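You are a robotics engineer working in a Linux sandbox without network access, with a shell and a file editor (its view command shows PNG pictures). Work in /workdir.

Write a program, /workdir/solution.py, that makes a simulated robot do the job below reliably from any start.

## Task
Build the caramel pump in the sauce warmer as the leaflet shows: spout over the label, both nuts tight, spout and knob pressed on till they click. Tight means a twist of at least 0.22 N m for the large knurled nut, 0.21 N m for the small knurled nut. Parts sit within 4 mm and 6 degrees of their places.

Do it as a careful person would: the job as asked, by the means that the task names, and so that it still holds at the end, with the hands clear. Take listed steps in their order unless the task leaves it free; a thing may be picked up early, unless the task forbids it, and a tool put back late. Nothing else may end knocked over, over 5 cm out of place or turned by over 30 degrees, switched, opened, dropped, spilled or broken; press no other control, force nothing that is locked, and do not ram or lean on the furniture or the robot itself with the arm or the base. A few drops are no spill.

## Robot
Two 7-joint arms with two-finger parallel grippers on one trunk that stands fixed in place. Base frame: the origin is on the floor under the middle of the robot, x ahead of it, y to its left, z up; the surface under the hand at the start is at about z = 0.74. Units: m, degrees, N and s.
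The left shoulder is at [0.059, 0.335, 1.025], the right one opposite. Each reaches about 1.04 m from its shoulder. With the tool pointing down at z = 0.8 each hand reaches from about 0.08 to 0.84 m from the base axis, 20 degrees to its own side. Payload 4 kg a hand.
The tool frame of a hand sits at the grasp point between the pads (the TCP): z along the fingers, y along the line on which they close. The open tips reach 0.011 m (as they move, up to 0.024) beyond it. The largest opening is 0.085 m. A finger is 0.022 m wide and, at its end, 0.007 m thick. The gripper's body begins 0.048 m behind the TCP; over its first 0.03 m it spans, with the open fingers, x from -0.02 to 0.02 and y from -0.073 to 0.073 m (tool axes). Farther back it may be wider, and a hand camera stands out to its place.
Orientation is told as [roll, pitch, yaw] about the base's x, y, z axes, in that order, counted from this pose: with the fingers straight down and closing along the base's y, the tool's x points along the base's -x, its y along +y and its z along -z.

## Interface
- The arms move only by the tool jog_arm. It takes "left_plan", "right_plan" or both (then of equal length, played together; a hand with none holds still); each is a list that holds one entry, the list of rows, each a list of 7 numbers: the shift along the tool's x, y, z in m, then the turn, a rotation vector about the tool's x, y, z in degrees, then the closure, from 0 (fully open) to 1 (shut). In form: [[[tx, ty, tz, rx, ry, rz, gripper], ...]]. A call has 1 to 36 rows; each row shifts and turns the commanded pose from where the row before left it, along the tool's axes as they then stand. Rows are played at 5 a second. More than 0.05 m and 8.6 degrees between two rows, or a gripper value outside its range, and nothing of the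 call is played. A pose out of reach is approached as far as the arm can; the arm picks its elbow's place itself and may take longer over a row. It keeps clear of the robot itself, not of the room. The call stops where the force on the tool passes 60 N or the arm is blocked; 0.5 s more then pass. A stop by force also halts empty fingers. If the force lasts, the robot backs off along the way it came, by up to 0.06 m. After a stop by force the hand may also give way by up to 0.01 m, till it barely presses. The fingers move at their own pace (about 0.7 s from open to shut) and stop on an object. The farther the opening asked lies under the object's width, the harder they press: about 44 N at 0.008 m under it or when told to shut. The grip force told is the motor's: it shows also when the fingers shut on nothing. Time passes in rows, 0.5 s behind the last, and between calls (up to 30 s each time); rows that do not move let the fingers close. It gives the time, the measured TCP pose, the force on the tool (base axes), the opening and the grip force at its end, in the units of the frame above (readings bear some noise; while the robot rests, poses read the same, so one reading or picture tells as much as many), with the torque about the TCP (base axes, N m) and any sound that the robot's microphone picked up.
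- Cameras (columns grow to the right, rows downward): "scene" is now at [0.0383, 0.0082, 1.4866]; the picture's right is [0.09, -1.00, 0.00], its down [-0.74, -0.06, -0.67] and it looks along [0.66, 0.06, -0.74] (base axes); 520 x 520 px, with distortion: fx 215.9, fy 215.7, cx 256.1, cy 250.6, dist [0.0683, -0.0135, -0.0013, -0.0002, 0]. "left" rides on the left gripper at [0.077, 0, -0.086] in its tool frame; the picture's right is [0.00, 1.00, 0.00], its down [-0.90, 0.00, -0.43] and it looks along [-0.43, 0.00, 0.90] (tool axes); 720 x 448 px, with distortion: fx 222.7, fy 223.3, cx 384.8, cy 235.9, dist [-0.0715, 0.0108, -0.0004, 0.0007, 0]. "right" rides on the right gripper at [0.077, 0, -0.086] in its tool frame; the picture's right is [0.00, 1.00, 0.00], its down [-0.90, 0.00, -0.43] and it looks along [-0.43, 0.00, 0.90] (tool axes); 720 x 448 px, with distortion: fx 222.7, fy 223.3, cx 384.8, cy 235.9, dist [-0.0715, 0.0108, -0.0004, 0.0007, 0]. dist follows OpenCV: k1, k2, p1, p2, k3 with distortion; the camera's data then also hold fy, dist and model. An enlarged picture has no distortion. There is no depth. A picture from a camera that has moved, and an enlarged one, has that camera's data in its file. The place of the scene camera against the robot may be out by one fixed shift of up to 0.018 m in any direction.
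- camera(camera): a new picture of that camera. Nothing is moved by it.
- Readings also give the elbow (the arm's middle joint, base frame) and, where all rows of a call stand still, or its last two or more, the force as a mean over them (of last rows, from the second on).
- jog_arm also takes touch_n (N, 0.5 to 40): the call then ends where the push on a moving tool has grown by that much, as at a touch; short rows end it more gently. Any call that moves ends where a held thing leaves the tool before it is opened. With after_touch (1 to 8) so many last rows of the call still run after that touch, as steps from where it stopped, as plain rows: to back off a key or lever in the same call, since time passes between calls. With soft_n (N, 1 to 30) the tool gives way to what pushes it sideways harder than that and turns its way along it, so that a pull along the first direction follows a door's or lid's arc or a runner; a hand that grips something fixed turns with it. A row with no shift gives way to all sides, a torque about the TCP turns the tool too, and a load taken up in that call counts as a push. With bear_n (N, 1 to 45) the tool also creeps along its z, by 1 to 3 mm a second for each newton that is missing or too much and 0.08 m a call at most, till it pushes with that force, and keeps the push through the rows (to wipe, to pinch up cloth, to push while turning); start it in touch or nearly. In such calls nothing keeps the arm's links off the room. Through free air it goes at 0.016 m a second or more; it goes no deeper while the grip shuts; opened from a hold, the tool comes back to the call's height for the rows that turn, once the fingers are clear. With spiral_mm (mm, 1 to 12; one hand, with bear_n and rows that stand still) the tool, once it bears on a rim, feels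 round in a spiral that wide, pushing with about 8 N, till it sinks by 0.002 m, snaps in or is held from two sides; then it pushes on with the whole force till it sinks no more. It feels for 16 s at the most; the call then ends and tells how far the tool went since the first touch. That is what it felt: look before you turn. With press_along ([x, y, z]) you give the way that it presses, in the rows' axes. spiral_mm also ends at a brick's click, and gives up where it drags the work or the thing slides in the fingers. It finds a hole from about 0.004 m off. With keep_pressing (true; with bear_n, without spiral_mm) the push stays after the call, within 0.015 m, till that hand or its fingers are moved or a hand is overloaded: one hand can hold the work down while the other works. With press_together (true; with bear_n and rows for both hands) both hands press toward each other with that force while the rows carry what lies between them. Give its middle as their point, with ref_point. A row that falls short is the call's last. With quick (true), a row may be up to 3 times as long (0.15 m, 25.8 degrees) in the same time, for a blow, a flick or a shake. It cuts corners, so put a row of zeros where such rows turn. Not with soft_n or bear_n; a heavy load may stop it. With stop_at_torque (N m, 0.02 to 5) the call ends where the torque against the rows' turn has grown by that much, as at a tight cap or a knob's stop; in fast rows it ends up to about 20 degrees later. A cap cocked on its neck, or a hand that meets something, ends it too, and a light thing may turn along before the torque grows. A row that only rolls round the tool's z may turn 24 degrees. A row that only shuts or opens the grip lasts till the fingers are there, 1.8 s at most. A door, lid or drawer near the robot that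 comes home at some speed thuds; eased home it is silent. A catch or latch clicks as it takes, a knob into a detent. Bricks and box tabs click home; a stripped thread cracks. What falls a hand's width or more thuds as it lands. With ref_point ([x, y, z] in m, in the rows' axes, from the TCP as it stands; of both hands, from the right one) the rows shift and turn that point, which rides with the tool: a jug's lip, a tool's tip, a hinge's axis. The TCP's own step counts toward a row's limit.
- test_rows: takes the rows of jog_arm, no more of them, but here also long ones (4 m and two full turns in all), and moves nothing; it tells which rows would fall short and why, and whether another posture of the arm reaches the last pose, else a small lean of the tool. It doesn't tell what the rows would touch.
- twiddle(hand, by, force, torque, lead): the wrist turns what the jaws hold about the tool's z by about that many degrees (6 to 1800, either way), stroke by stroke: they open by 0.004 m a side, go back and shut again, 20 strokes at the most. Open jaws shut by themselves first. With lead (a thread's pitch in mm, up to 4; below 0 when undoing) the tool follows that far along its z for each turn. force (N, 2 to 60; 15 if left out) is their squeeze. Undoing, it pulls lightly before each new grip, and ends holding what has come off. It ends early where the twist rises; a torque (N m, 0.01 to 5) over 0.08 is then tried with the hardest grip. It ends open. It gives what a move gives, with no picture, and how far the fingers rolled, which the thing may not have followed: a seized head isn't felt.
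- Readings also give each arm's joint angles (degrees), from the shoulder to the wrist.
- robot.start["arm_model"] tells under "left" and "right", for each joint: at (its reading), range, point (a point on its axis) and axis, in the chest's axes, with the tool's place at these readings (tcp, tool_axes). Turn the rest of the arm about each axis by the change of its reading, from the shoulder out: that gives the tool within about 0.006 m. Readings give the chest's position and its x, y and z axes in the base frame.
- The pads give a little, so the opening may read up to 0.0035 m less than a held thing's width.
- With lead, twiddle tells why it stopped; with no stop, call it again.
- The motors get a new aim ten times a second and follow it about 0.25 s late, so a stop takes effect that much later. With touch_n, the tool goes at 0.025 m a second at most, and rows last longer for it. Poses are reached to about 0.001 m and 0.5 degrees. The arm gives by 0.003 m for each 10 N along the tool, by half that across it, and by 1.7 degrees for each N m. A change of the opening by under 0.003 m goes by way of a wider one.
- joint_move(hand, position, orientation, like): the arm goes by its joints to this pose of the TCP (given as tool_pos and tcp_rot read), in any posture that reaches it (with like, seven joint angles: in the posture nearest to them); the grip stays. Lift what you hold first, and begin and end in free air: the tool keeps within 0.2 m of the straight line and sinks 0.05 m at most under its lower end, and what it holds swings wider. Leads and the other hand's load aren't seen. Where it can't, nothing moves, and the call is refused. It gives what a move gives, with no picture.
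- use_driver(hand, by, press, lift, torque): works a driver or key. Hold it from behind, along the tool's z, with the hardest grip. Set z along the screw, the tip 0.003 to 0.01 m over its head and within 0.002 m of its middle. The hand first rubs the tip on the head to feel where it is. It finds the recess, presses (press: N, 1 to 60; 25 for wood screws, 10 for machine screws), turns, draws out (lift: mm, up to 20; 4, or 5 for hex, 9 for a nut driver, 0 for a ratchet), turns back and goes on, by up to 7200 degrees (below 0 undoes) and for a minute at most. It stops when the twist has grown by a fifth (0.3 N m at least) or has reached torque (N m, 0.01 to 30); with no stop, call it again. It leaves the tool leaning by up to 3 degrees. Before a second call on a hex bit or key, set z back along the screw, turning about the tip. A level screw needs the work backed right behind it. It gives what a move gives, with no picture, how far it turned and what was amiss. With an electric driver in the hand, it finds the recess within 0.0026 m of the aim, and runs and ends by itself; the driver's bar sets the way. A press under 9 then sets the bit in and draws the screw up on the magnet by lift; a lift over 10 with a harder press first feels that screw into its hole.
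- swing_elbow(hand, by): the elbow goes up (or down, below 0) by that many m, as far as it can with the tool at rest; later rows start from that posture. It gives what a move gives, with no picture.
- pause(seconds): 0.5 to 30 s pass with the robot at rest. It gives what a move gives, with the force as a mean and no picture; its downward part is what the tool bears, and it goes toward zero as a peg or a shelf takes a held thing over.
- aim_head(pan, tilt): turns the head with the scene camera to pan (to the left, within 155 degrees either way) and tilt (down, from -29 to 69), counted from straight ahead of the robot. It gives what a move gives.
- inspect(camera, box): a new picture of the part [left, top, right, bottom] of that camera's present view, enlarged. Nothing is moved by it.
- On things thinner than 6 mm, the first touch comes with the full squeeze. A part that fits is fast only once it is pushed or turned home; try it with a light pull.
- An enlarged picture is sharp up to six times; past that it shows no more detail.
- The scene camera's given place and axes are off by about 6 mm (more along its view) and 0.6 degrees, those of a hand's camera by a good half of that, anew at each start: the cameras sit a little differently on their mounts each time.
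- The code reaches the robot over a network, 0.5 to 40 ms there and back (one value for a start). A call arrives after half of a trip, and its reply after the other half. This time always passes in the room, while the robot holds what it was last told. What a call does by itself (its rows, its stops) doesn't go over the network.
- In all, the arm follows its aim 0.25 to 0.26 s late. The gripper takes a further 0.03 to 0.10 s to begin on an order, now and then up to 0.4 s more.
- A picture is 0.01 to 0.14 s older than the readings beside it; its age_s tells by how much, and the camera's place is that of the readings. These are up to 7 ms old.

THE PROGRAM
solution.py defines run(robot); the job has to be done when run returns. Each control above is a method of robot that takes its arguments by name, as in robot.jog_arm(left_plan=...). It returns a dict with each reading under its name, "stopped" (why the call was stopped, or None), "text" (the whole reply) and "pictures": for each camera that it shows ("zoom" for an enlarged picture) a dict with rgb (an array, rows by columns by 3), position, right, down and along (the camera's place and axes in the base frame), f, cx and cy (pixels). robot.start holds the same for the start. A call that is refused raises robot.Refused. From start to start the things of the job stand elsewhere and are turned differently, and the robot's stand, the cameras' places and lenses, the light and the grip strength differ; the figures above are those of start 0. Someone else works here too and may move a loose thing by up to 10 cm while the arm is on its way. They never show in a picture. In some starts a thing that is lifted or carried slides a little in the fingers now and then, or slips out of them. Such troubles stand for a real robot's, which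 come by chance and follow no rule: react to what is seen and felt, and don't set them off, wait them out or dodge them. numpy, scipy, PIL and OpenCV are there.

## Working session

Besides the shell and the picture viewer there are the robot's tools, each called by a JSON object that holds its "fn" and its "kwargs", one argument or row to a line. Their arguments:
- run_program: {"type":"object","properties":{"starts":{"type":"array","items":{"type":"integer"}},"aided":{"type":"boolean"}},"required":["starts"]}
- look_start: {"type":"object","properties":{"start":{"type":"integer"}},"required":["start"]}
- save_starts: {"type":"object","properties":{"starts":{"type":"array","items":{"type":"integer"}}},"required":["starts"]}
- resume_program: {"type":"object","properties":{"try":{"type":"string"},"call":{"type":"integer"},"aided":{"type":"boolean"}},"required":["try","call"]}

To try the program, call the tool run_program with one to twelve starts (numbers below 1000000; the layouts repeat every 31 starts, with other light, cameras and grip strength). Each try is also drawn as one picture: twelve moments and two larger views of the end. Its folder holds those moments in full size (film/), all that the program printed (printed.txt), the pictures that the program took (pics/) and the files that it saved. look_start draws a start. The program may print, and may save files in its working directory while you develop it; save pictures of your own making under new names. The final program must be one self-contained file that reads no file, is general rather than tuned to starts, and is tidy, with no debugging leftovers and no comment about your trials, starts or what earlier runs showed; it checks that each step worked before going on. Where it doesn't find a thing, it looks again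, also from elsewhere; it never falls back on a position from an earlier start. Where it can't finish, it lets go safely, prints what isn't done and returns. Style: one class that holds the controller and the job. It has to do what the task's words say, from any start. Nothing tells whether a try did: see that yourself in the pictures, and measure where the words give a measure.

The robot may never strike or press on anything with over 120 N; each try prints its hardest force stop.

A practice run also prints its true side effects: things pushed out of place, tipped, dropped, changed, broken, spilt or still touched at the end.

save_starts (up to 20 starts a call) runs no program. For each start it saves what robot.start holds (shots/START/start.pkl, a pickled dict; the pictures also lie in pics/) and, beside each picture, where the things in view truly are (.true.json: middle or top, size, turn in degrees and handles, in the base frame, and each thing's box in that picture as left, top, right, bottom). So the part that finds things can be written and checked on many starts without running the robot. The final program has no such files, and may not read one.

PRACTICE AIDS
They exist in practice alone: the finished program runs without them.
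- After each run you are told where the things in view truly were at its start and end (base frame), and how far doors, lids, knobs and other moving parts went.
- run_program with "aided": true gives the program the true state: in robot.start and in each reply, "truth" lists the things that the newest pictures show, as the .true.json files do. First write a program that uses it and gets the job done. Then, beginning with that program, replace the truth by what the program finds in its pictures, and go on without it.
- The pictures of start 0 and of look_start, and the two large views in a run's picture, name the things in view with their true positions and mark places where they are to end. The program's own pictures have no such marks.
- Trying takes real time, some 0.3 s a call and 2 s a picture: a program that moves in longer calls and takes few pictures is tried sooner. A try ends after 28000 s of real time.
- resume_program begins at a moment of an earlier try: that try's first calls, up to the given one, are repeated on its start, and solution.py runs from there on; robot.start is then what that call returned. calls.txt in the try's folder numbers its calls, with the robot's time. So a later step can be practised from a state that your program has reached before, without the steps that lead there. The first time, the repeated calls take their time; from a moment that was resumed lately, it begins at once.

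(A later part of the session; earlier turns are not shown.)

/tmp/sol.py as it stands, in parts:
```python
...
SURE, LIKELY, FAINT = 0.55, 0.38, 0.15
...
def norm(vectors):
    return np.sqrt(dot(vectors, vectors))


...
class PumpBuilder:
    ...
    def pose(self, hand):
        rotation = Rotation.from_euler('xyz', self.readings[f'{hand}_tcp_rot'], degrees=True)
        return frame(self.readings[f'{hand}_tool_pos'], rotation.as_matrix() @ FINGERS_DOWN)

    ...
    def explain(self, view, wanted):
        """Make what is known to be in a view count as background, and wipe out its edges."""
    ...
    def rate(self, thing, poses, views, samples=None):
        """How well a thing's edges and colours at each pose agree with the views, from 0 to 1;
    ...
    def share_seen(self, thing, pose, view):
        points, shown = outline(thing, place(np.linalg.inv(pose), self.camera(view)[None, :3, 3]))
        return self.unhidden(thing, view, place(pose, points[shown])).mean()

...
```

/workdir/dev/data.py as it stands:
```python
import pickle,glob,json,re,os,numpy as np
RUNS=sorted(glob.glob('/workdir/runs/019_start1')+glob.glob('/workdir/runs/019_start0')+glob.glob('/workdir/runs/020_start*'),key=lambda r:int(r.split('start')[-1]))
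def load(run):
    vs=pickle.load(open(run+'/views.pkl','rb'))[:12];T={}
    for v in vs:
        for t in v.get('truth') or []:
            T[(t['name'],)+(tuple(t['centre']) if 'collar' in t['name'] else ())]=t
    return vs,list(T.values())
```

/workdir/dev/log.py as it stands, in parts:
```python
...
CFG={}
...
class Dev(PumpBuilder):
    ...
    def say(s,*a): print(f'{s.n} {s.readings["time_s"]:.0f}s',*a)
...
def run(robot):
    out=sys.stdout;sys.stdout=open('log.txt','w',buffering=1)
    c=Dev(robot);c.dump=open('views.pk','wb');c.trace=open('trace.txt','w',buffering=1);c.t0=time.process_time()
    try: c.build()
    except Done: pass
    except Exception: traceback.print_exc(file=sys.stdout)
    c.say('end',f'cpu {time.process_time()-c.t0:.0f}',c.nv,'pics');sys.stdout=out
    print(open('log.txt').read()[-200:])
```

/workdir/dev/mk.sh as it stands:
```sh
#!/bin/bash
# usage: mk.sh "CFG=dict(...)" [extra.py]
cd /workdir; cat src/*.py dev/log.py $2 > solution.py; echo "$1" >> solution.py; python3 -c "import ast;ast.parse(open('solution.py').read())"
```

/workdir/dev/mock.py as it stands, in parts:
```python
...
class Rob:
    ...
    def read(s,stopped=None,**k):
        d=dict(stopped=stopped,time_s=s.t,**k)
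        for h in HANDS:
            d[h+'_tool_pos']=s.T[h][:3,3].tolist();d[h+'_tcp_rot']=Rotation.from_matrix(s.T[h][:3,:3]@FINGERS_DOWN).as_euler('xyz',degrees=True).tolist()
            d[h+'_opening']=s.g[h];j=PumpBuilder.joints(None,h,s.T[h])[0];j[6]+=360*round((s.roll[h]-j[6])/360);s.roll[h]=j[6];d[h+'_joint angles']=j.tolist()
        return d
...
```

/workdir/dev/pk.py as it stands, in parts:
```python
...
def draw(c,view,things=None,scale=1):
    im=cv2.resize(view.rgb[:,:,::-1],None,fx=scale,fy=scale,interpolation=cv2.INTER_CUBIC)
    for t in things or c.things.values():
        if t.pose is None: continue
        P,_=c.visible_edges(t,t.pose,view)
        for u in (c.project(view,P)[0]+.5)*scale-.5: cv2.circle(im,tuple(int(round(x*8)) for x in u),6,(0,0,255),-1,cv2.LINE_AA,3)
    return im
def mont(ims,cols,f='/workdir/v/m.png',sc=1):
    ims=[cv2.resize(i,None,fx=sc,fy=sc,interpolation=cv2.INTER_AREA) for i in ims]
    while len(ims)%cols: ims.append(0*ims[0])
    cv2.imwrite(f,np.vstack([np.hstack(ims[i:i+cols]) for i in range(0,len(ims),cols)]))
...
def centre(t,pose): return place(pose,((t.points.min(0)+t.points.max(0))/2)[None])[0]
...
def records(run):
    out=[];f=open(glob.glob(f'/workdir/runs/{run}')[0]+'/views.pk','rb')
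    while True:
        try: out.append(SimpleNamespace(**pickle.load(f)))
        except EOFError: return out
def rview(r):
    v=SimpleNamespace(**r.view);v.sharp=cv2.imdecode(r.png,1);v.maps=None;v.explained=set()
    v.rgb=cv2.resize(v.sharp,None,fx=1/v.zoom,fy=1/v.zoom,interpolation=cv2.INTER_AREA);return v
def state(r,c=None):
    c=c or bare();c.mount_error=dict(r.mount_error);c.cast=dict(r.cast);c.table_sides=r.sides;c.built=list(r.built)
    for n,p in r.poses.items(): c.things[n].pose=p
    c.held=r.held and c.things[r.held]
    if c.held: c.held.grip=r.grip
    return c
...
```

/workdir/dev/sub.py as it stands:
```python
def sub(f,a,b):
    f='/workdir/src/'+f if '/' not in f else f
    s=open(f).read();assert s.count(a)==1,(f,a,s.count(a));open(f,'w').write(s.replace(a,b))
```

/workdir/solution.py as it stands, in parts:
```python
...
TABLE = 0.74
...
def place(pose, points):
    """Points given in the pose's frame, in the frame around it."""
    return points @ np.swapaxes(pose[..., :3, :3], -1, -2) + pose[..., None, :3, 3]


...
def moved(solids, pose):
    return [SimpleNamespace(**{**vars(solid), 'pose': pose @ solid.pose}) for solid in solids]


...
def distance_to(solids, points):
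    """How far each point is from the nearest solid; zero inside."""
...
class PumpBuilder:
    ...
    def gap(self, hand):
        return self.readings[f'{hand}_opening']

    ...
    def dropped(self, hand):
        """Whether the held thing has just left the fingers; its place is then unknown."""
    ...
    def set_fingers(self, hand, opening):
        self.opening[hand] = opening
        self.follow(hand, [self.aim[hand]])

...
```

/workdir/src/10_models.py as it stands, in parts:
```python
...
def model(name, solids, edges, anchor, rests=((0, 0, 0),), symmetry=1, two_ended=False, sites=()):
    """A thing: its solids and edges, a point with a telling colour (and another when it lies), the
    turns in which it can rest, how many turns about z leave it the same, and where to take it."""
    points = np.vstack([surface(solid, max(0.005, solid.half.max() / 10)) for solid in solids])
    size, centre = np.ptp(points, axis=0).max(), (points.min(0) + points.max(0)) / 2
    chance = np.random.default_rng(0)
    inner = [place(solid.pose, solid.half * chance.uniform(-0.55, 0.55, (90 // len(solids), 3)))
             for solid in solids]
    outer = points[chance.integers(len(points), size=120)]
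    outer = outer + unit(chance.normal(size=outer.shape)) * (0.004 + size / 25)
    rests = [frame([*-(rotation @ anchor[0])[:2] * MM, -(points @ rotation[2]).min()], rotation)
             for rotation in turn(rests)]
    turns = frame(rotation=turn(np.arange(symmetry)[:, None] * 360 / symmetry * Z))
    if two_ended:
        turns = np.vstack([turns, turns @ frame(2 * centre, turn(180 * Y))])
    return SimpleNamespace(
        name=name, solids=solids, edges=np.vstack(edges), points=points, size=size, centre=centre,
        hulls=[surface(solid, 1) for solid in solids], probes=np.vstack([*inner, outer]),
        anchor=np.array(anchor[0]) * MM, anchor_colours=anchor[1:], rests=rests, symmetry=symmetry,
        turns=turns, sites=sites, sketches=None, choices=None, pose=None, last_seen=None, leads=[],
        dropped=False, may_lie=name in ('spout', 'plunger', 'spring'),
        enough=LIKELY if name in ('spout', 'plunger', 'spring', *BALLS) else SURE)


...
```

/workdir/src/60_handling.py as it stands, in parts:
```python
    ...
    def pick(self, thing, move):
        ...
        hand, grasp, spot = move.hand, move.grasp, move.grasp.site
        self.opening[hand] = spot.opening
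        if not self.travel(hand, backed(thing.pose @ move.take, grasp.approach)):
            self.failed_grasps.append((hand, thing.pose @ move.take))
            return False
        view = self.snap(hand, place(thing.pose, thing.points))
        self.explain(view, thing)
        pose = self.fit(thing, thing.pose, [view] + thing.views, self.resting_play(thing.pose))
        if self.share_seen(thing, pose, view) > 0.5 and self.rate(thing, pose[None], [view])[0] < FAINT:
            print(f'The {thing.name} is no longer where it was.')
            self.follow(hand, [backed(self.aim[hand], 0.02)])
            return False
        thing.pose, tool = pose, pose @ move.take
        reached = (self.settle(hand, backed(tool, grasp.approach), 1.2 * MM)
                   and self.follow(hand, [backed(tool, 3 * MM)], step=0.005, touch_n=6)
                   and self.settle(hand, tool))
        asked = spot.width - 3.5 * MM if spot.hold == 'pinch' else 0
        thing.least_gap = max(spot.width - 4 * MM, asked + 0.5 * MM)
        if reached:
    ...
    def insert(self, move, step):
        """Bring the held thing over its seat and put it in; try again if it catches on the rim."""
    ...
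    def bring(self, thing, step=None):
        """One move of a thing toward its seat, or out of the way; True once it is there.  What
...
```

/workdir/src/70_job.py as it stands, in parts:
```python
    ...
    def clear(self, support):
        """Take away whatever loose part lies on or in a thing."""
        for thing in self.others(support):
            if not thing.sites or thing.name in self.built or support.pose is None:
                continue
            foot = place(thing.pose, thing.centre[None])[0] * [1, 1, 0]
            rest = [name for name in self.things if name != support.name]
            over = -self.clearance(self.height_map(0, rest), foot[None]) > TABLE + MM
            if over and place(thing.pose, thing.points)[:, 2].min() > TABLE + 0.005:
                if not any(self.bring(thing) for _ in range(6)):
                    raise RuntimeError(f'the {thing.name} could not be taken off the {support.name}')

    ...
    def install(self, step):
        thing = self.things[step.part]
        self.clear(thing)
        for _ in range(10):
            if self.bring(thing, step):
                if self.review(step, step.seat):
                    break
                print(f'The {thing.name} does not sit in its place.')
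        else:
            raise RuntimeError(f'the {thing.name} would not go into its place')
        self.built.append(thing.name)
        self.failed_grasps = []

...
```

```bash
cd /workdir; sed -n '/===== small nut/,$p' runs/028_start114/log.txt | cut -c1-200; cat dev/an.sh; cat dev/pk.py | head -60
```

```text
268 537s ===== small nut cpu 107
271 549s study small nut True 0.82 v1 moved 0 err[-0.5 -1.1  0.1] tilt 0.0/0
271 549s plan small nut right final [574.8  38.6 864. ] tilt 0>0 pad [0. 0. 9.] 6s
283 568s pick small nut True gap 29.5 
284 571s   ! jog_arm {} stopped in row 11 (right hand): the held thing left the tool; the commanded pose is now th   travel
The small nut slipped out of the fingers.
284 571s   travel failed insert right [575.2  38.9 914.8] [36. 51.  0. 51.  0. 78. -5.] [10.9, 55.7, -47.5, 58.7, 38.1, 79.5, -26.1]
290 589s study small nut True 0.70 v1 moved 1 err[ 0.6 -1.2  0.1] tilt 180.0/180
290 589s plan small nut right relay [ 650.  -139.   755.5] tilt 45>45 pad [0. 0. 9.] 7s
The small nut is no longer where it was.
293 606s pick small nut False gap 38.0 
295 612s study small nut True 0.77 v1 moved 1 err[ 0.1 -1.8  0.1] tilt 180.0/180
295 612s plan small nut right relay [ 650.  -139.   755.5] tilt 45>45 pad [0. 0. 9.] 6s
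The small nut is no longer where it was.
298 625s pick small nut False gap 38.0 
300 631s study small nut True 0.79 v1 moved 0 err[-0.1 -1.6  0.1] tilt 180.0/180
300 631s plan small nut right relay [ 650.  -139.   755.5] tilt 45>45 pad [0. 0. 9.] 8s
The small nut is no longer where it was.
303 646s pick small nut False gap 38.0 
305 652s study small nut True 0.79 v1 moved 0 err[-0.  -1.6  0.1] tilt 180.0/180
305 652s plan small nut right relay [ 650.  -139.   755.5] tilt 45>45 pad [0. 0. 9.] 7s
The small nut is no longer where it was.
308 667s pick small nut False gap 38.0 
310 673s study small nut True 0.79 v1 moved 0 err[ 0.2 -1.7  0.1] tilt 180.0/180
310 673s plan small nut right relay [ 650.  -139.   755.5] tilt 45>45 pad [0. 0. 9.] 7s
The small nut is no longer where it was.
313 688s pick small nut False gap 38.0 
315 694s study small nut True 0.76 v1 moved 0 err[-0.  -1.5  0.1] tilt 180.0/180
315 694s plan small nut right relay [ 650.  -139.   755.5] tilt 45>45 pad [0. 0. 9.] 6s
The small nut is no longer where it was.
318 708s pick small nut False gap 38.0 
320 714s study small nut True 0.79 v1 moved 0 err[-0.1 -1.6  0.1] tilt 180.0/180
320 714s plan small nut right relay [ 650.  -139.   755.5] tilt 45>45 pad [0. 0. 9.] 7s
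The small nut is no longer where it was.
323 729s pick small nut False gap 38.0 
325 735s study small nut True 0.77 v1 moved 0 err[-0.2 -1.8  0.1] tilt 180.0/180
325 735s plan small nut right relay [ 650.  -139.   755.5] tilt 45>45 pad [0. 0. 9.] 7s
The small nut is no longer where it was.
328 749s pick small nut False gap 38.0 
330 755s study small nut True 0.80 v1 moved 0 err[-0.1 -1.7  0.1] tilt 180.0/180
330 755s plan small nut right relay [ 650.  -139.   755.5] tilt 45>45 pad [0. 0. 9.] 7s
The small nut is no longer where it was.
333 770s pick small nut False gap 38.0 
Stopped, as the small nut would not go into its place. Not done: small nut, large nut, spout, first collar, second collar, knob.
334 775s end cpu 199 86 pics
#!/bin/bash
# anomalies of a batch
for d in /workdir/runs/$1_*; do echo "## ${d##*/}"; grep -v "^[0-9]* [0-9]*s \(=====\|calib\|inhand\|end\|stock\)" $d/log.txt | grep -v "thud  set_fingers\|snap  bear\|rose to the torque\|set_down True\|tighten True\|pick .* True\|lower .* True\|review .* True\|plan .* final\|study .* True 0\.[6-9][0-9] v1 moved [0-3] \|pump is built\|asked; the.*set_down\|plan spout .* relay\|did not go in" | sed 's/stopped in row \([0-9]*\) (.* hand): the force on the tool changed by as much as was asked; the/touch r\1/' | cut -c1-170 | head -${2:-14}; done
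import sys,time,numpy as np,cv2
sys.path.insert(0,'/workdir/dev')
from data import *
src=''.join(open(f).read() for f in sorted(glob.glob('/workdir/src/*.py')))
open('/tmp/sol.py','w').write(src);exec(compile(src,'/tmp/sol.py','exec'),globals())
np.set_printoptions(suppress=True,precision=2,linewidth=200)
def bare():
    c=PumpBuilder.__new__(PumpBuilder);c.mount_error={h:np.eye(4) for h in HANDS};c.cast={};c.held=None
    c.things={t.name:t for t in catalogue()};return c
def mkview(c,v):
    T=v['tool'];h=v['hand']
    if isinstance(T,dict): T=frame(*T[h])
    c.pose=lambda h:T;c.gap=lambda h:v.get('gap',v.get('opening'))
    return c.view(h,v,v.get("distance",0.43))
def survey_views(c,run):
    vs,T=load(run);views=[mkview(c,v) for v in vs]
    for h in HANDS: c.balance(h,[v for v in views if v.hand==h])
    c.find_table(views)
    if os.path.exists(run+'/mount.pkl'): c.mount_error=pickle.load(open(run+'/mount.pkl','rb'))
    return views,T
def draw(c,view,things=None,scale=1):
    im=cv2.resize(view.rgb[:,:,::-1],None,fx=scale,fy=scale,interpolation=cv2.INTER_CUBIC)
    for t in things or c.things.values():
        if t.pose is None: continue
        P,_=c.visible_edges(t,t.pose,view)
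        for u in (c.project(view,P)[0]+.5)*scale-.5: cv2.circle(im,tuple(int(round(x*8)) for x in u),6,(0,0,255),-1,cv2.LINE_AA,3)
    return im
def mont(ims,cols,f='/workdir/v/m.png',sc=1):
    ims=[cv2.resize(i,None,fx=sc,fy=sc,interpolation=cv2.INTER_AREA) for i in ims]
    while len(ims)%cols: ims.append(0*ims[0])
    cv2.imwrite(f,np.vstack([np.hstack(ims[i:i+cols]) for i in range(0,len(ims),cols)]))
TN={'well':'sauce well','body':'pump body','large ball':'large valve ball','small ball':'small valve ball','spring':'pump spring','plunger':'pump plunger','cover':'pump cover','first collar':'portion collar','second collar':'portion collar','large nut':'large knurled nut','small nut':'small knurled nut','spout':'pump spout','knob':'brown pump knob','drying board':'drying board','leaflet':'leaflet'}
def centre(t,pose): return place(pose,((t.points.min(0)+t.points.max(0))/2)[None])[0]
def err(t,pose,T):
    l=[x for x in T if x['name']==TN.get(t.name)]
    if not l: return None
    return min((centre(t,pose)-x['centre'] for x in l),key=norm)*1e3

def rows_for(c,t,view,reach):
    cam=c.camera(view);P,sh=outline(t,place(np.linalg.inv(t.pose),cam[None,:3,3]));L=P[0];P=place(t.pose,L);Tn=t.edges[:,3:6]@t.pose[:3,:3].T
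    sh=sh[0]&c.unhidden(t,view,P)&(norm(np.cross(Tn,unit(P-cam[:3,3])))>.25);idx=np.flatnonzero(sh)
    if len(idx)<4: return None
    P,Tn=P[sh],Tn[sh];px=c.project(view,P)[0];n=unit(c.project(view,P+1e-4*Tn)[0]-px)[:,::-1]*[1,-1]
    rays=(P-cam[:3,3])@cam[:3,:3];d=rays[:,2];w=max(2.5,reach*view.focal/d.mean());off,st=c.edge_offsets(view,px,n,w)
    pull=np.c_[n*view.focal,-dot(n,px-view.centre)]/d[:,None]
    return SimpleNamespace(idx=idx,L=L[sh],P=P,off=off,w=st/(1+(2.5*off/w)**2),pull=pull,rays=rays,push=pull@cam[:3,:3].T,sc=view.focal/d.mean())

def records(run):
    out=[];f=open(glob.glob(f'/workdir/runs/{run}')[0]+'/views.pk','rb')
    while True:
        try: out.append(SimpleNamespace(**pickle.load(f)))
        except EOFError: return out
def rview(r):
    v=SimpleNamespace(**r.view);v.sharp=cv2.imdecode(r.png,1);v.maps=None;v.explained=set()
    v.rgb=cv2.resize(v.sharp,None,fx=1/v.zoom,fy=1/v.zoom,interpolation=cv2.INTER_AREA);return v
def state(r,c=None):
    c=c or bare();c.mount_error=dict(r.mount_error);c.cast=dict(r.cast);c.table_sides=r.sides;c.built=list(r.built)
    for n,p in r.poses.items(): c.things[n].pose=p
    c.held=r.held and c.things[r.held]
    if c.held: c.held.grip=r.grip
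```

```bash
cd /workdir/dev && sed -n '60,80p' pk.py; cat > t1.py <<'EOF'
from pk import *
R=[r for r in records('028_start114') if r.n>=289 and r.n<=300]
ims=[]
for r in R:
    c=state(r);v=rview(r);t=c.things['small nut']
    if t.pose is None: continue
    c.explain(v,t)
    print(r.n,r.tag,c.rate(t,t.pose[None],[v]),c.share_seen(t,t.pose,v),v.rgb.shape)
    ims.append(cv2.resize(draw(c,v,[t],2),(720,450)))
mont(ims[:4],2)
EOF
python3 t1.py
```

```text
    if c.held: c.held.grip=r.grip
    return c
def sharp(c,view,things=(),crop=None,half=150,scale=1):
    im=cv2.resize(view.sharp[:,:,::-1],None,fx=scale,fy=scale,interpolation=cv2.INTER_CUBIC);k=view.zoom*scale
    for t in things:
        if t.pose is None: continue
        for u in (c.project(view,c.visible_edges(t,t.pose,view)[0])[0]+.5)*k-.5: cv2.circle(im,tuple(int(round(x*8)) for x in u),6,(0,0,255),-1,cv2.LINE_AA,3)
    if crop is None: return cv2.resize(im,(720,450)) if scale==1 and im.shape[:2]!=(450,720) else im
    u,w=np.clip((c.project(view,np.array(crop)[None])[0][0]+.5)*k,0,np.array(im.shape[1::-1])).astype(int)
    return cv2.copyMakeBorder(im,half,half,half,half,0)[w:w+2*half,u:u+2*half]
def tru(r,n,near=None):
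    l=[x for x in r.truth if x['name']==TN.get(n)]
    return (min(l,key=lambda x:norm(np.array(x['centre'])-near)) if near is not None else l[0]) if l else None
290 ['look', 'look_either', 'study', 'study', 'locate'] [0.21] 1.0 (180, 288, 3)
292 ['pick', 'pick', 'bring', 'install', 'install'] [0.13] 1.0 (131, 210, 3)
295 ['look', 'look_either', 'study', 'study', 'locate'] [0.76] 1.0 (174, 279, 3)
297 ['pick', 'pick', 'bring', 'install', 'install'] [0.1] 1.0 (132, 211, 3)
300 ['look', 'look_either', 'study', 'study', 'locate'] [0.79] 1.0 (173, 278, 3)
```

View /workdir/v/m.png

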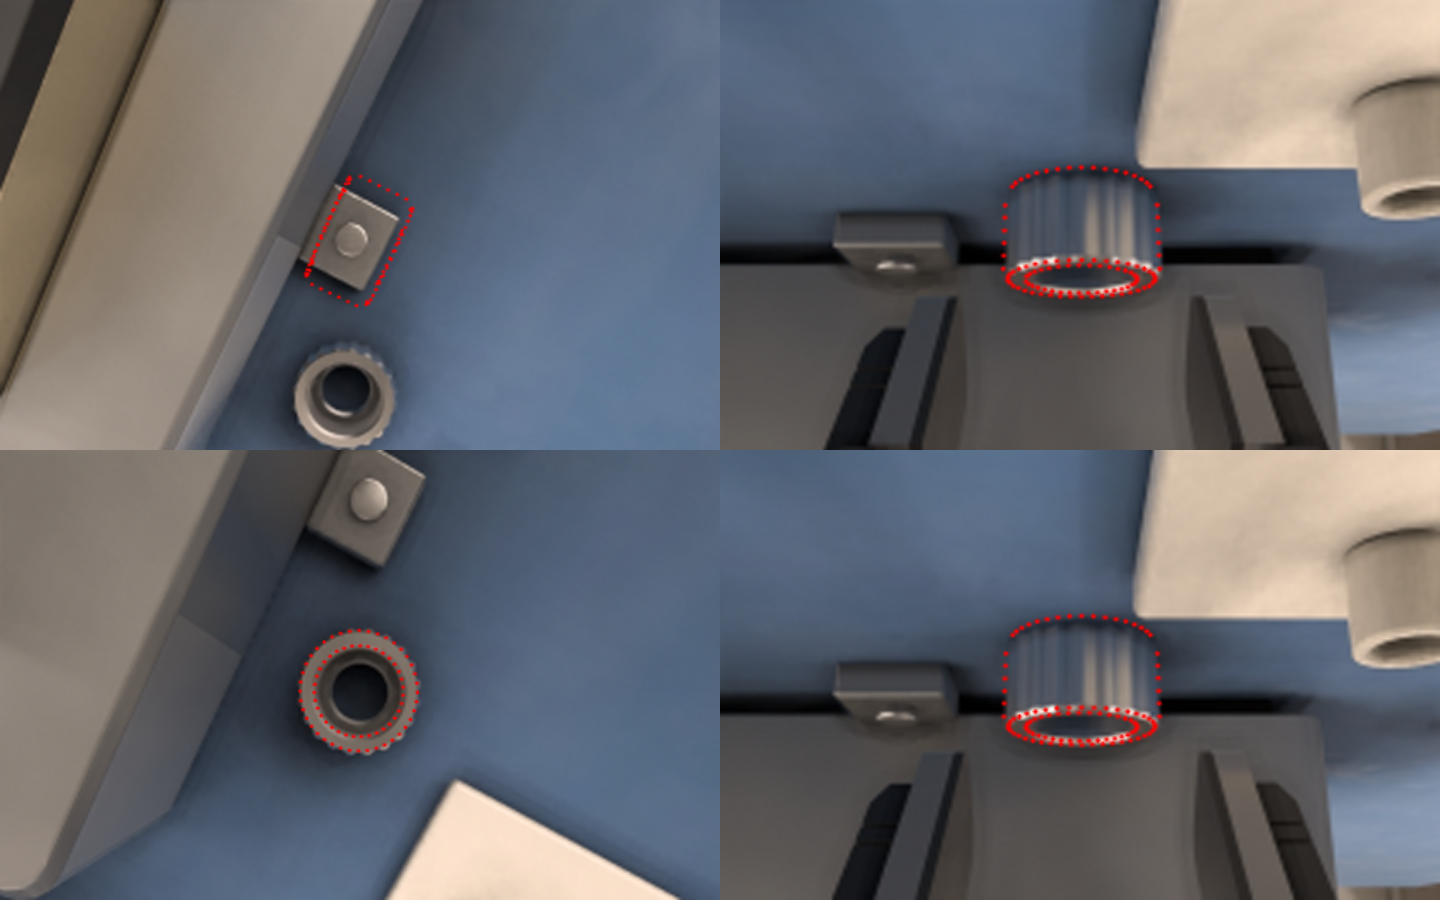

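```bash
cd /workdir && cat > /tmp/e2.py <<'EOF'
import sys; sys.path.insert(0,'/workdir/dev')
from sub import sub
sub('src/60_handling.py',"""        if self.share_seen(thing, pose, view) > 0.5 and self.rate(thing, pose[None], [view])[0] < FAINT:
            print(f'The {thing.name} is no longer where it was.')
""","""        found_again = norm(thing.pose[:3, 3] - thing.missed_at) < 0.005
        if (not found_again and self.share_seen(thing, pose, view) > 0.5
                and self.rate(thing, pose[None], [view])[0] < FAINT):
            print(f'The {thing.name} is no longer seen where it was.')
            thing.missed_at = thing.pose[:3, 3]
""")
sub('src/10_models.py',"dropped=False, may_lie","missed_at=np.zeros(3), dropped=False, may_lie")
sub('src/70_job.py',"        for _ in range(10):\n            if self.bring(thing, step):","        for _ in range(16):\n            if self.bring(thing, step):")
sub('src/70_job.py',"for _ in range(6)):","for _ in range(10)):")
EOF
python3 /tmp/e2.py; for s in 107 112 113 108 110 111 116 117 118 119 120; do echo "## $s"; grep -v "^[0-9]* [0-9]*s \(=====\|calib\|inhand\|end\|stock\)" runs/028_start$s/log.txt | grep -v "thud  set_fingers\|snap  bear\|rose to the torque\|set_down True\|tighten True\|pick .* True\|lower .* True\|review .* True\|plan .* final\|study .* True 0\.[5-9][0-9] v. moved [0-3] \|pump is built\|asked; the.*set_down\|plan spout .* relay\|did not go in\|balls swapped False" | sed 's/stopped in row \([0-9]*\) (.* hand): the force on the tool changed by as much as was asked; the/touch r\1/' | cut -c1-150 | head -16; done
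```

```text
## 107
53 154s plan large ball None
The large ball cannot be taken where it lies.
53 154s drag large ball right [644.2 -65.4 787.7] tilt 28 [-31.5  -2.9   2.7]
59 168s   ! jog_arm {'touch_n': 2} touch r6    drag
66 178s study large ball True 0.57 v1 moved 17 err[ 0.3 -1.3 -0.1] tilt 0.0/102
87 213s study well True 0.92 v1 moved 64 err[-0.1 -1.1 -0. ] tilt 0.1/0 yaw0.4
## 112
51 143s study spring True 0.45 v1 moved 1 err[ 2.3  0.9 -0. ] tilt 90.1/90
174 365s study spring True 0.50 v2 moved 6 err[5.9 1.  5. ] tilt 78.6/90
188 392s study spring True 0.47 v1 moved 9 err[ 0.2  0.6 -0. ] tilt 90.0/90
249 513s   ! jog_arm {} stopped in row 16 (left hand): the held thing left the tool; the commanded pose is now the   travel
The cover slipped out of the fingers.
249 513s   travel failed insert left [651.  -59.5 971.6] [ 36.  56.   0.  31.   6.  85. -36.] [20.1, 49.4, -5.1, 59.0, 3.0, 66.6, 26.0]
371 927s study spout True 0.49 v1 moved 1 err[-0.4  0.4  0.3] tilt 95.7/97
## 113
232 463s study plunger True 0.63 v1 moved 10 err[ 2.3 -1.2 -0.2] tilt 96.3/96
445 1048s   ! jog_arm {'touch_n': 3} touch r7    lower
445 1048s lower first collar False h-seat 42.1 [0.2, -0.5, 0.6]
452 1056s   ! jog_arm {'touch_n': 3} touch r7    lower
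## 108
334 893s study spout True 0.60 v2 moved 7 err[-0.7 -0.6 -1.8] tilt 101.2/102
## 110
## 111
172 340s   ! jog_arm {'touch_n': 3} touch r4    lower
172 340s lower spring False h-seat 80.4 [-0.6, 0.1, 0.6]
182 350s   ! jog_arm {'touch_n': 3} touch r4    lower
182 350s lower spring False h-seat 82.0 [0.2, 0.0, 1.0]
## 116
434 1017s   ! jog_arm {'touch_n': 3} touch r7 c   lower
## 117
## 118
## 119
The well is no longer where it was.
59 174s pick well False gap 64.6 
65 186s study well True 0.74 v2 moved 54 err[ 0.3  0.9 -0.2] tilt 0.1/0 yaw-0.1
## 120
92 221s   ! jog_arm {} stopped in row 16 (right hand): the held thing left the tool; the commanded pose is now th   travel
The body slipped out of the fingers.
92 221s   travel failed insert right [ 688.7 -158.1  985.9] [15. 53.  0. 33.  0. 94. 75.] [7.7, 57.8, -58.0, 47.8, 46.0, 92.0, 34.8]
196 380s   ! jog_arm {} stopped in row 8 (right hand): the held thing left the tool; the commanded pose is now the   travel
The spring slipped out of the fingers.
196 380s   travel failed insert right [ 688.6 -158.2  948.7] [15. 53.  0. 40.  0. 87. -0.] [-35.8, 47.4, -47.0, 95.9, 41.0, 55.5, -38.5]
209 404s   ! jog_arm {} stopped in row 9 (right hand): the held thing left the tool; the commanded pose is now the   travel
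The spring slipped out of the fingers.
209 404s   travel failed insert right [ 688.8 -158.2  949. ] [15. 53.  0. 40.  0. 87. 30.] [-34.5, 48.9, -50.5, 93.1, 42.4, 58.9, -21.8]
213 410s study spring True 0.44 v1 moved 2 err[-0.5  1.4 -0.1] tilt 91.1/90
The cover is no longer where it was.
269 530s pick cover False gap 64.0 
274 544s study cover True 0.85 v1 moved 63 err[ 0.1  1.2 -0. ] tilt 0.0/0 yaw0.2
```

```bash
cd /workdir && for n in 100 110 120; do echo $n $(cat src/*.py | awk -v n=$n 'length>n' | wc -l); done; awk 'length>110 {print FILENAME": "FNR}' src/*.py | tr '\n' ' '; python3 -m pyflakes --version; python3 -m black --version; grep -h "left the tool" runs/02[5-8]*/log.txt | cut -c1-60,130-160 | head -40
```

```text
100 113
110 30
120 4
src/00_head.py: 207 src/10_models.py: 123 src/10_models.py: 247 src/20_motion.py: 65 src/30_seeing.py: 68 src/30_seeing.py: 106 src/30_seeing.py: 172 src/30_seeing.py: 205 src/30_seeing.py: 227 src/30_seeing.py: 241 src/30_seeing.py: 294 src/30_seeing.py: 308 src/40_finding.py: 16 src/50_planning.py: 9 src/50_planning.py: 22 src/50_planning.py: 25 src/50_planning.py: 57 src/50_planning.py: 70 src/50_planning.py: 116 src/50_planning.py: 124 src/50_planning.py: 138 src/50_planning.py: 161 src/50_planning.py: 164 src/60_handling.py: 81 src/60_handling.py: 113 src/60_handling.py: 123 src/60_handling.py: 165 src/70_job.py: 79 src/70_job.py: 89 src/70_job.py: 99 216 438s   ! jog_arm {} stopped in row 17 (right hand): the 
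231 475s   ! jog_arm {} stopped in row 10 (right hand): the 
355 786s   ! jog_arm {} stopped in row 8 (right hand): the h
237 485s   ! jog_arm {} stopped in row 19 (left hand): the h
325 722s   ! jog_arm {} stopped in row 7 (right hand): the h
347 849s   ! jog_arm {} stopped in row 17 (left hand): the h
453 1026s   ! jog_arm {} stopped in row 16 (right hand): the
109 273s   ! jog_arm {} stopped in row 10 (left hand): the h
252 519s   ! jog_arm {} stopped in row 9 (left hand): the he
99 236s   ! jog_arm {} stopped in row 10 (right hand): the h
258 480s   ! jog_arm {} stopped in row 21 (left hand): the h
63 182s   ! jog_arm {} stopped in row 2 (right hand): the he
400 950s   ! jog_arm {'bear_n': 5} stopped in row 5 (left had  bear
249 513s   ! jog_arm {} stopped in row 16 (left hand): the h
145 323s   ! jog_arm {} stopped in row 1 (right hand): the h
284 571s   ! jog_arm {} stopped in row 11 (right hand): the 
92 221s   ! jog_arm {} stopped in row 16 (right hand): the h
196 380s   ! jog_arm {} stopped in row 8 (right hand): the h
209 404s   ! jog_arm {} stopped in row 9 (right hand): the h
python3.13: No module named pyflakes
python3.13: No module named black
```

```bash
cd /workdir && cat > dev/slips.py <<'EOF'
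import glob,numpy as np,re
for d in sorted(glob.glob('/workdir/runs/02[5-9]*')+glob.glob('/workdir/runs/0[3-9]*')):
    try: T=[eval(l) for l in open(d+'/trace.txt')]
    except Exception: continue
    log=open(d+'/log.txt').read().splitlines()
    for i,t in enumerate(T):
        if 'left the tool' in str(t[4].get('stopped')):
            pos=lambda t:[np.array(v) for k,v in t[4].items() if k.endswith('tool_pos')][0]
            j=i-1
            while T[j][2]!='set_fingers': j-=1
            k=[n for n,l in enumerate(log) if l.startswith(f'{t[0]} ') and 'left the' in l][0]
            name=log[k+1].split(' slipped')[0][4:]
            nxt=[l for l in log[k:] if ' study '+name in l and 'True' in l][:1]
            s=(pos(t)-pos(T[j]))*1e3
            print(d[-12:],name,f"dt {t[4]['time_s']-T[j][4]['time_s']:.1f} xy {np.hypot(*s[:2]):.0f} z {s[2]:.0f}",nxt[0].split('tilt')[-1] if nxt else None)
EOF
python3 dev/slips.py
```

```text
s/025_start0 plunger dt 5.0 xy 285 z 150  97.6/96
s/025_start0 plunger dt 3.5 xy 38 z 25  96.7/96
s/025_start0 large nut dt 2.9 xy 113 z 39  0.0/0
s/025_start3 cover dt 5.3 xy 356 z 142  0.0/0 yaw0.2
s/025_start3 large nut dt 2.7 xy 52 z 117  0.0/0
/025_start33 spout dt 4.8 xy 63 z 102  97.0/97
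/025_start33 knob dt 4.7 xy 274 z 175  90.2/90
/025_start36 body dt 3.4 xy 111 z 87  0.0/0 yaw0.2
/025_start44 cover dt 3.2 xy 139 z 42  0.0/0 yaw0.3
/027_start10 body dt 3.5 xy 157 z 98  0.1/0 yaw-0.2
/027_start10 cover dt 5.5 xy 327 z 142  0.0/0 yaw-0.1
/027_start76 large ball dt 1.0 xy 1 z 7  0.0/15
/027_start77 spout dt 20.9 xy 340 z 155  96.7/97
028_start112 cover dt 4.8 xy 240 z 130  0.0/0 yaw-0.0
028_start114 323s   travel failed look right [ 576.3  -80.4 1039.9] [26. 28.  0. 71. -0. 68. -0.] [-20.7, 65.4, -42.2, 93.0, -34.1, 20.3, -69.6] dt 1.8 xy 1 z 22 None
028_start114 small nut dt 3.5 xy 122 z 137  180.0/180
028_start120 body dt 4.4 xy 309 z 96  0.2/0 yaw-0.1
028_start120 spring dt 3.0 xy 156 z 28  0.0/0
028_start120 spring dt 3.1 xy 144 z 38  91.1/90
```

```bash
cd /workdir && sed -n '/===== large ball/,/===== plunger/p' runs/028_start114/log.txt | cut -c1-200; sed -n '138,147p' runs/028_start114/trace.txt | cut -c1-420
```

```text
134 300s ===== large ball cpu 61
136 304s study large ball True 0.69 v1 moved 0 err[-0.2 -0.3  0. ] tilt 0.0/0
136 304s plan large ball right final [638.6  38.3 869. ] tilt 50>50 pad [0. 0. 9.] 5s
The large ball slipped out of the fingers.
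144 323s pick large ball False gap 0.0 
145 323s   ! jog_arm {} stopped in row 1 (right hand): the held thing left the tool; the commanded pose is now the   travel
145 323s   travel failed look right [ 576.3  -80.4 1039.9] [26. 28.  0. 71. -0. 68. -0.] [-20.7, 65.4, -42.2, 93.0, -34.1, 20.3, -69.6]
149 334s study large ball True 0.70 v1 moved 0 err[-0.3 -1.4  0. ] tilt 0.0/34
149 334s plan large ball right relay [780. -80. 740.] tilt 14>14 pad [0. 0. 9.] 5s
161 356s pick large ball True gap 18.0 
164 363s   ! jog_arm {'touch_n': 3} stopped in row 7 (right hand): the force on the tool changed by as much as was asked; the    set_down
166 365s set_down True
168 370s study large ball True 0.76 v1 moved 1 err[-1.1 -0.7 -0. ] tilt 0.0/35
168 370s plan large ball right final [638.6  38.3 869. ] tilt 10>10 pad [0. 0. 9.] 3s
179 385s pick large ball True gap 17.9 
181 389s inhand err[-0.5 -0.4 -0. ] tilt 0.1/35
185 393s lower large ball True h-seat 104.0 [-0.7, -0.5, -0.4]
191 401s review large ball True [0. 0. 0.] err[ 0.6 -0.7  0. ] tilt 0.0/109 |body err[-0.1 -1.4  0.5] tilt 0.1/0 yaw0.0
191 401s ===== spring cpu 79
193 405s study spring True 0.92 v1 moved 1 err[ 0.  -0.4  0.6] tilt 0.0/0
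193 405s plan spring right final [639.   38.6 841. ] tilt 10>10 pad [ 0.  0. 44.] 9s
200 423s pick spring True gap 24.5 
202 426s inhand err[-0.4 -0.   0.2] tilt 0.3/0
208 434s lower spring True h-seat 55.1 [0.5, 0.3, 0.0]
214 441s review spring True [0. 0. 0.] err[-0.   0.6  0.5] tilt 0.0/0 |body err[ 0.1 -1.6  0.4] tilt 0.1/0 yaw0.2
214 441s ===== plunger cpu 90
(138, 'inspect', 'snap', {'camera': 'right', 'box': [322, 191, 450, 302]}, {'stopped': None})
(139, 'jog_arm', 'settle', {}, {'stopped': None, 'time_s': 317.1, 'right_tool_pos': [0.6206, -0.0913, 0.7844], 'right_tcp_rot': [0.3, -49.8, 74.9], 'right_wrist_force': [-0.6, 0.0, -0.2], 'right_mean force': [0.26, -0.19, 0.02], 'right_wrist_torque': [-0.02, -0.02, -0.01], 'right_opening': 0.026, 'right_finger_force': 0.1, 'right_joint angles': [-23.5, 65.9, -42.3, 94.1, -32.5, 21.1, -68.8], 'right_elbow': [0.4068, -
(140, 'jog_arm', 'settle', {}, {'stopped': None, 'time_s': 318.1, 'right_tool_pos': [0.6193, -0.0915, 0.7852], 'right_tcp_rot': [0.3, -49.8, 74.9], 'right_wrist_force': [0.1, -0.6, -0.1], 'right_wrist_torque': [-0.01, -0.01, 0.0], 'right_opening': 0.026, 'right_finger_force': 0.0, 'right_joint angles': [-23.6, 65.7, -42.4, 94.4, -32.6, 21.1, -68.8], 'right_elbow': [0.408, -0.4884, 1.2018], "right joints allow a turn 
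(141, 'jog_arm', 'pick', {'touch_n': 6}, {'stopped': None, 'time_s': 319.8, 'right_tool_pos': [0.6244, -0.0711, 0.7701], 'right_tcp_rot': [0.3, -49.8, 74.9], 'right_wrist_force': [-0.7, 1.0, -0.2], 'right_wrist_torque': [0.0, 0.01, 0.01], 'right_opening': 0.026, 'right_finger_force': 0.0, 'right_joint angles': [-21.1, 68.0, -42.4, 92.8, -33.0, 19.2, -68.6], 'right_elbow': [0.4195, -0.4786, 1.188], "right joints allow
(142, 'jog_arm', 'settle', {}, {'stopped': None, 'time_s': 320.7, 'right_tool_pos': [0.625, -0.0691, 0.7681], 'right_tcp_rot': [0.3, -49.8, 74.9], 'right_wrist_force': [-0.2, -0.4, -0.5], 'right_wrist_torque': [-0.01, 0.04, -0.04], 'right_opening': 0.026, 'right_finger_force': 0.0, 'right_joint angles': [-20.8, 68.4, -42.4, 92.6, -33.1, 18.9, -68.5], 'right_elbow': [0.4222, -0.4767, 1.1833], "right joints allow a tur
(143, 'jog_arm', 'set_fingers', {}, {'stopped': None, 'time_s': 321.6, 'right_tool_pos': [0.625, -0.0691, 0.7682], 'right_tcp_rot': [0.3, -49.8, 74.9], 'right_wrist_force': [-0.8, 0.2, -0.4], 'right_mean force': [-0.05, -0.16, -0.1], 'right_wrist_torque': [0.02, 0.0, 0.02], 'right_opening': 0.018, 'right_finger_force': 35.7, 'right_joint angles': [-20.8, 68.3, -42.4, 92.6, -33.1, 18.9, -68.5], 'right_elbow': [0.4222,
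(144, 'jog_arm', 'pick', {}, {'stopped': None, 'time_s': 322.6, 'right_tool_pos': [0.6247, -0.0682, 0.7879], 'right_tcp_rot': [0.3, -49.8, 74.9], 'right_wrist_force': [-1.2, 0.5, 0.1], 'right_wrist_torque': [-0.02, -0.01, -0.03], 'right_opening': 0.0, 'right_finger_force': 23.8, 'right_joint angles': [-20.5, 65.5, -42.0, 93.0, -33.7, 20.4, -70.0], 'right_elbow': [0.4147, -0.4697, 1.2013], "right joints allow a turn a
(145, 'jog_arm', 'travel', {}, {'stopped': 'stopped in row 1 (right hand): the held thing left the tool; the commanded pose is now the measured one', 'time_s': 323.4, 'right_tool_pos': [0.6261, -0.0681, 0.7906], 'right_tcp_rot': [-0.1, -50.0, 75.1], 'right_wrist_force': [-0.3, -0.4, 3.2], 'right_wrist_torque': [-0.2, 0.09, 0.03], 'right_opening': 0.0, 'right_finger_force': 28.3, 'right_joint angles': [-20.7, 65.4, -4
(146, 'jog_arm', 'travel', {}, {'stopped': None, 'time_s': 330.5, 'right_tool_pos': [0.5879, -0.0974, 1.0383], 'right_tcp_rot': [-0.2, 11.8, -134.3], 'right_wrist_force': [-0.1, -0.2, 0.4], 'right_mean force': [0.1, 0.01, 0.28], 'right_wrist_torque': [-0.03, -0.03, -0.01], 'right_opening': 0.0, 'right_finger_force': 28.6, 'right_joint angles': [-3.4, 37.4, -48.6, 68.0, 26.0, 74.0, 5.2], 'right_elbow': [0.3098, -0.351
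(147, 'inspect', 'snap', {'camera': 'right', 'box': [258, 43, 511, 301]}, {'stopped': None})
```

```bash
cd /workdir && cat dev/x3.py | head -20; cat > dev/x4.py <<'EOF'

# forced drops, to practise the recovery
class Dev(Dev):
    gone=None
    def follow(s,hand,poses,step=0.04,still=0,**o):
        if s.gone is None: s.gone={};s.rng=np.random.default_rng(int(s.readings['left_tool_pos'][0]*1e5+s.robot.start['right_tool_pos'][1]*-1e6))
        t=s.held
        if t and sys._getframe(1).f_code.co_name=='travel' and len(poses)>6 and t.name not in s.gone:
            s.gone[t.name]=1
            P=np.array(poses[:-1]);c=place(P@t.grip,t.centre[None])[:,0];w=s.things['warmer'].pose
            far=distance_to(moved(s.things['warmer'].solids,w),c*[1,1,0]+[0,0,TABLE+.03])>.035+.5*t.size
            ok=[i for i in range(1,min(len(P),17)) if far[i] and c[i,2]>TABLE+.03]
            if ok and s.rng.random()<CFG.get('drop',{}).get(t.name,CFG.get('p',.45)):
                i=ok[s.rng.integers(len(ok))];keep=s.opening[hand]
                super().follow(hand,poses[:i],step);s.held=None
                s.opening[hand]=min(.085,s.gap(hand)+.005);super().follow(hand,poses[i:i+2],step,2)
                s.set_fingers(hand,keep);s.held=t;s.say('FORCED DROP',t.name,c[i]*1e3,f'gap {s.gap(hand)*1e3:.0f}')
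                if s.dropped(hand): return False
                s.say('still held');return False
        return super().follow(hand,poses,step,still,**o)
EOF
sed -i 's/^    c=Dev(robot)/    c=globals()["Dev"](robot)/' dev/log.py
dev/mk.sh "CFG=dict(limit=3200,peek=0,p=.4,drop={'well':.8,'body':.6,'cover':.3,'first collar':.3,'second collar':.3})" dev/x4.py; tail -3 solution.py
```

```text
def build(s):
    s.survey()
    for n in ('plunger','spout','large ball','small nut','first collar','cover','spring'):
        t=s.things[n]
        if n in('plunger','spring') and abs(t.pose[2,2])>.9: continue
        try:
            s.locate(t);a=t.pose.copy();s.drag(t);s.locate(t)
            s.say('DRAGGED',n,place(t.pose-a,t.centre[None])[0]*1e3,norm(angles(t.pose[:3,:3]@a[:3,:3].T)).round())
        except RuntimeError as e: s.say(e)
Dev.build=build
                s.say('still held');return False
        return super().follow(hand,poses,step,still,**o)
CFG=dict(limit=3200,peek=0,p=.4,drop={'well':.8,'body':.6,'cover':.3,'first collar':.3,'second collar':.3})
```

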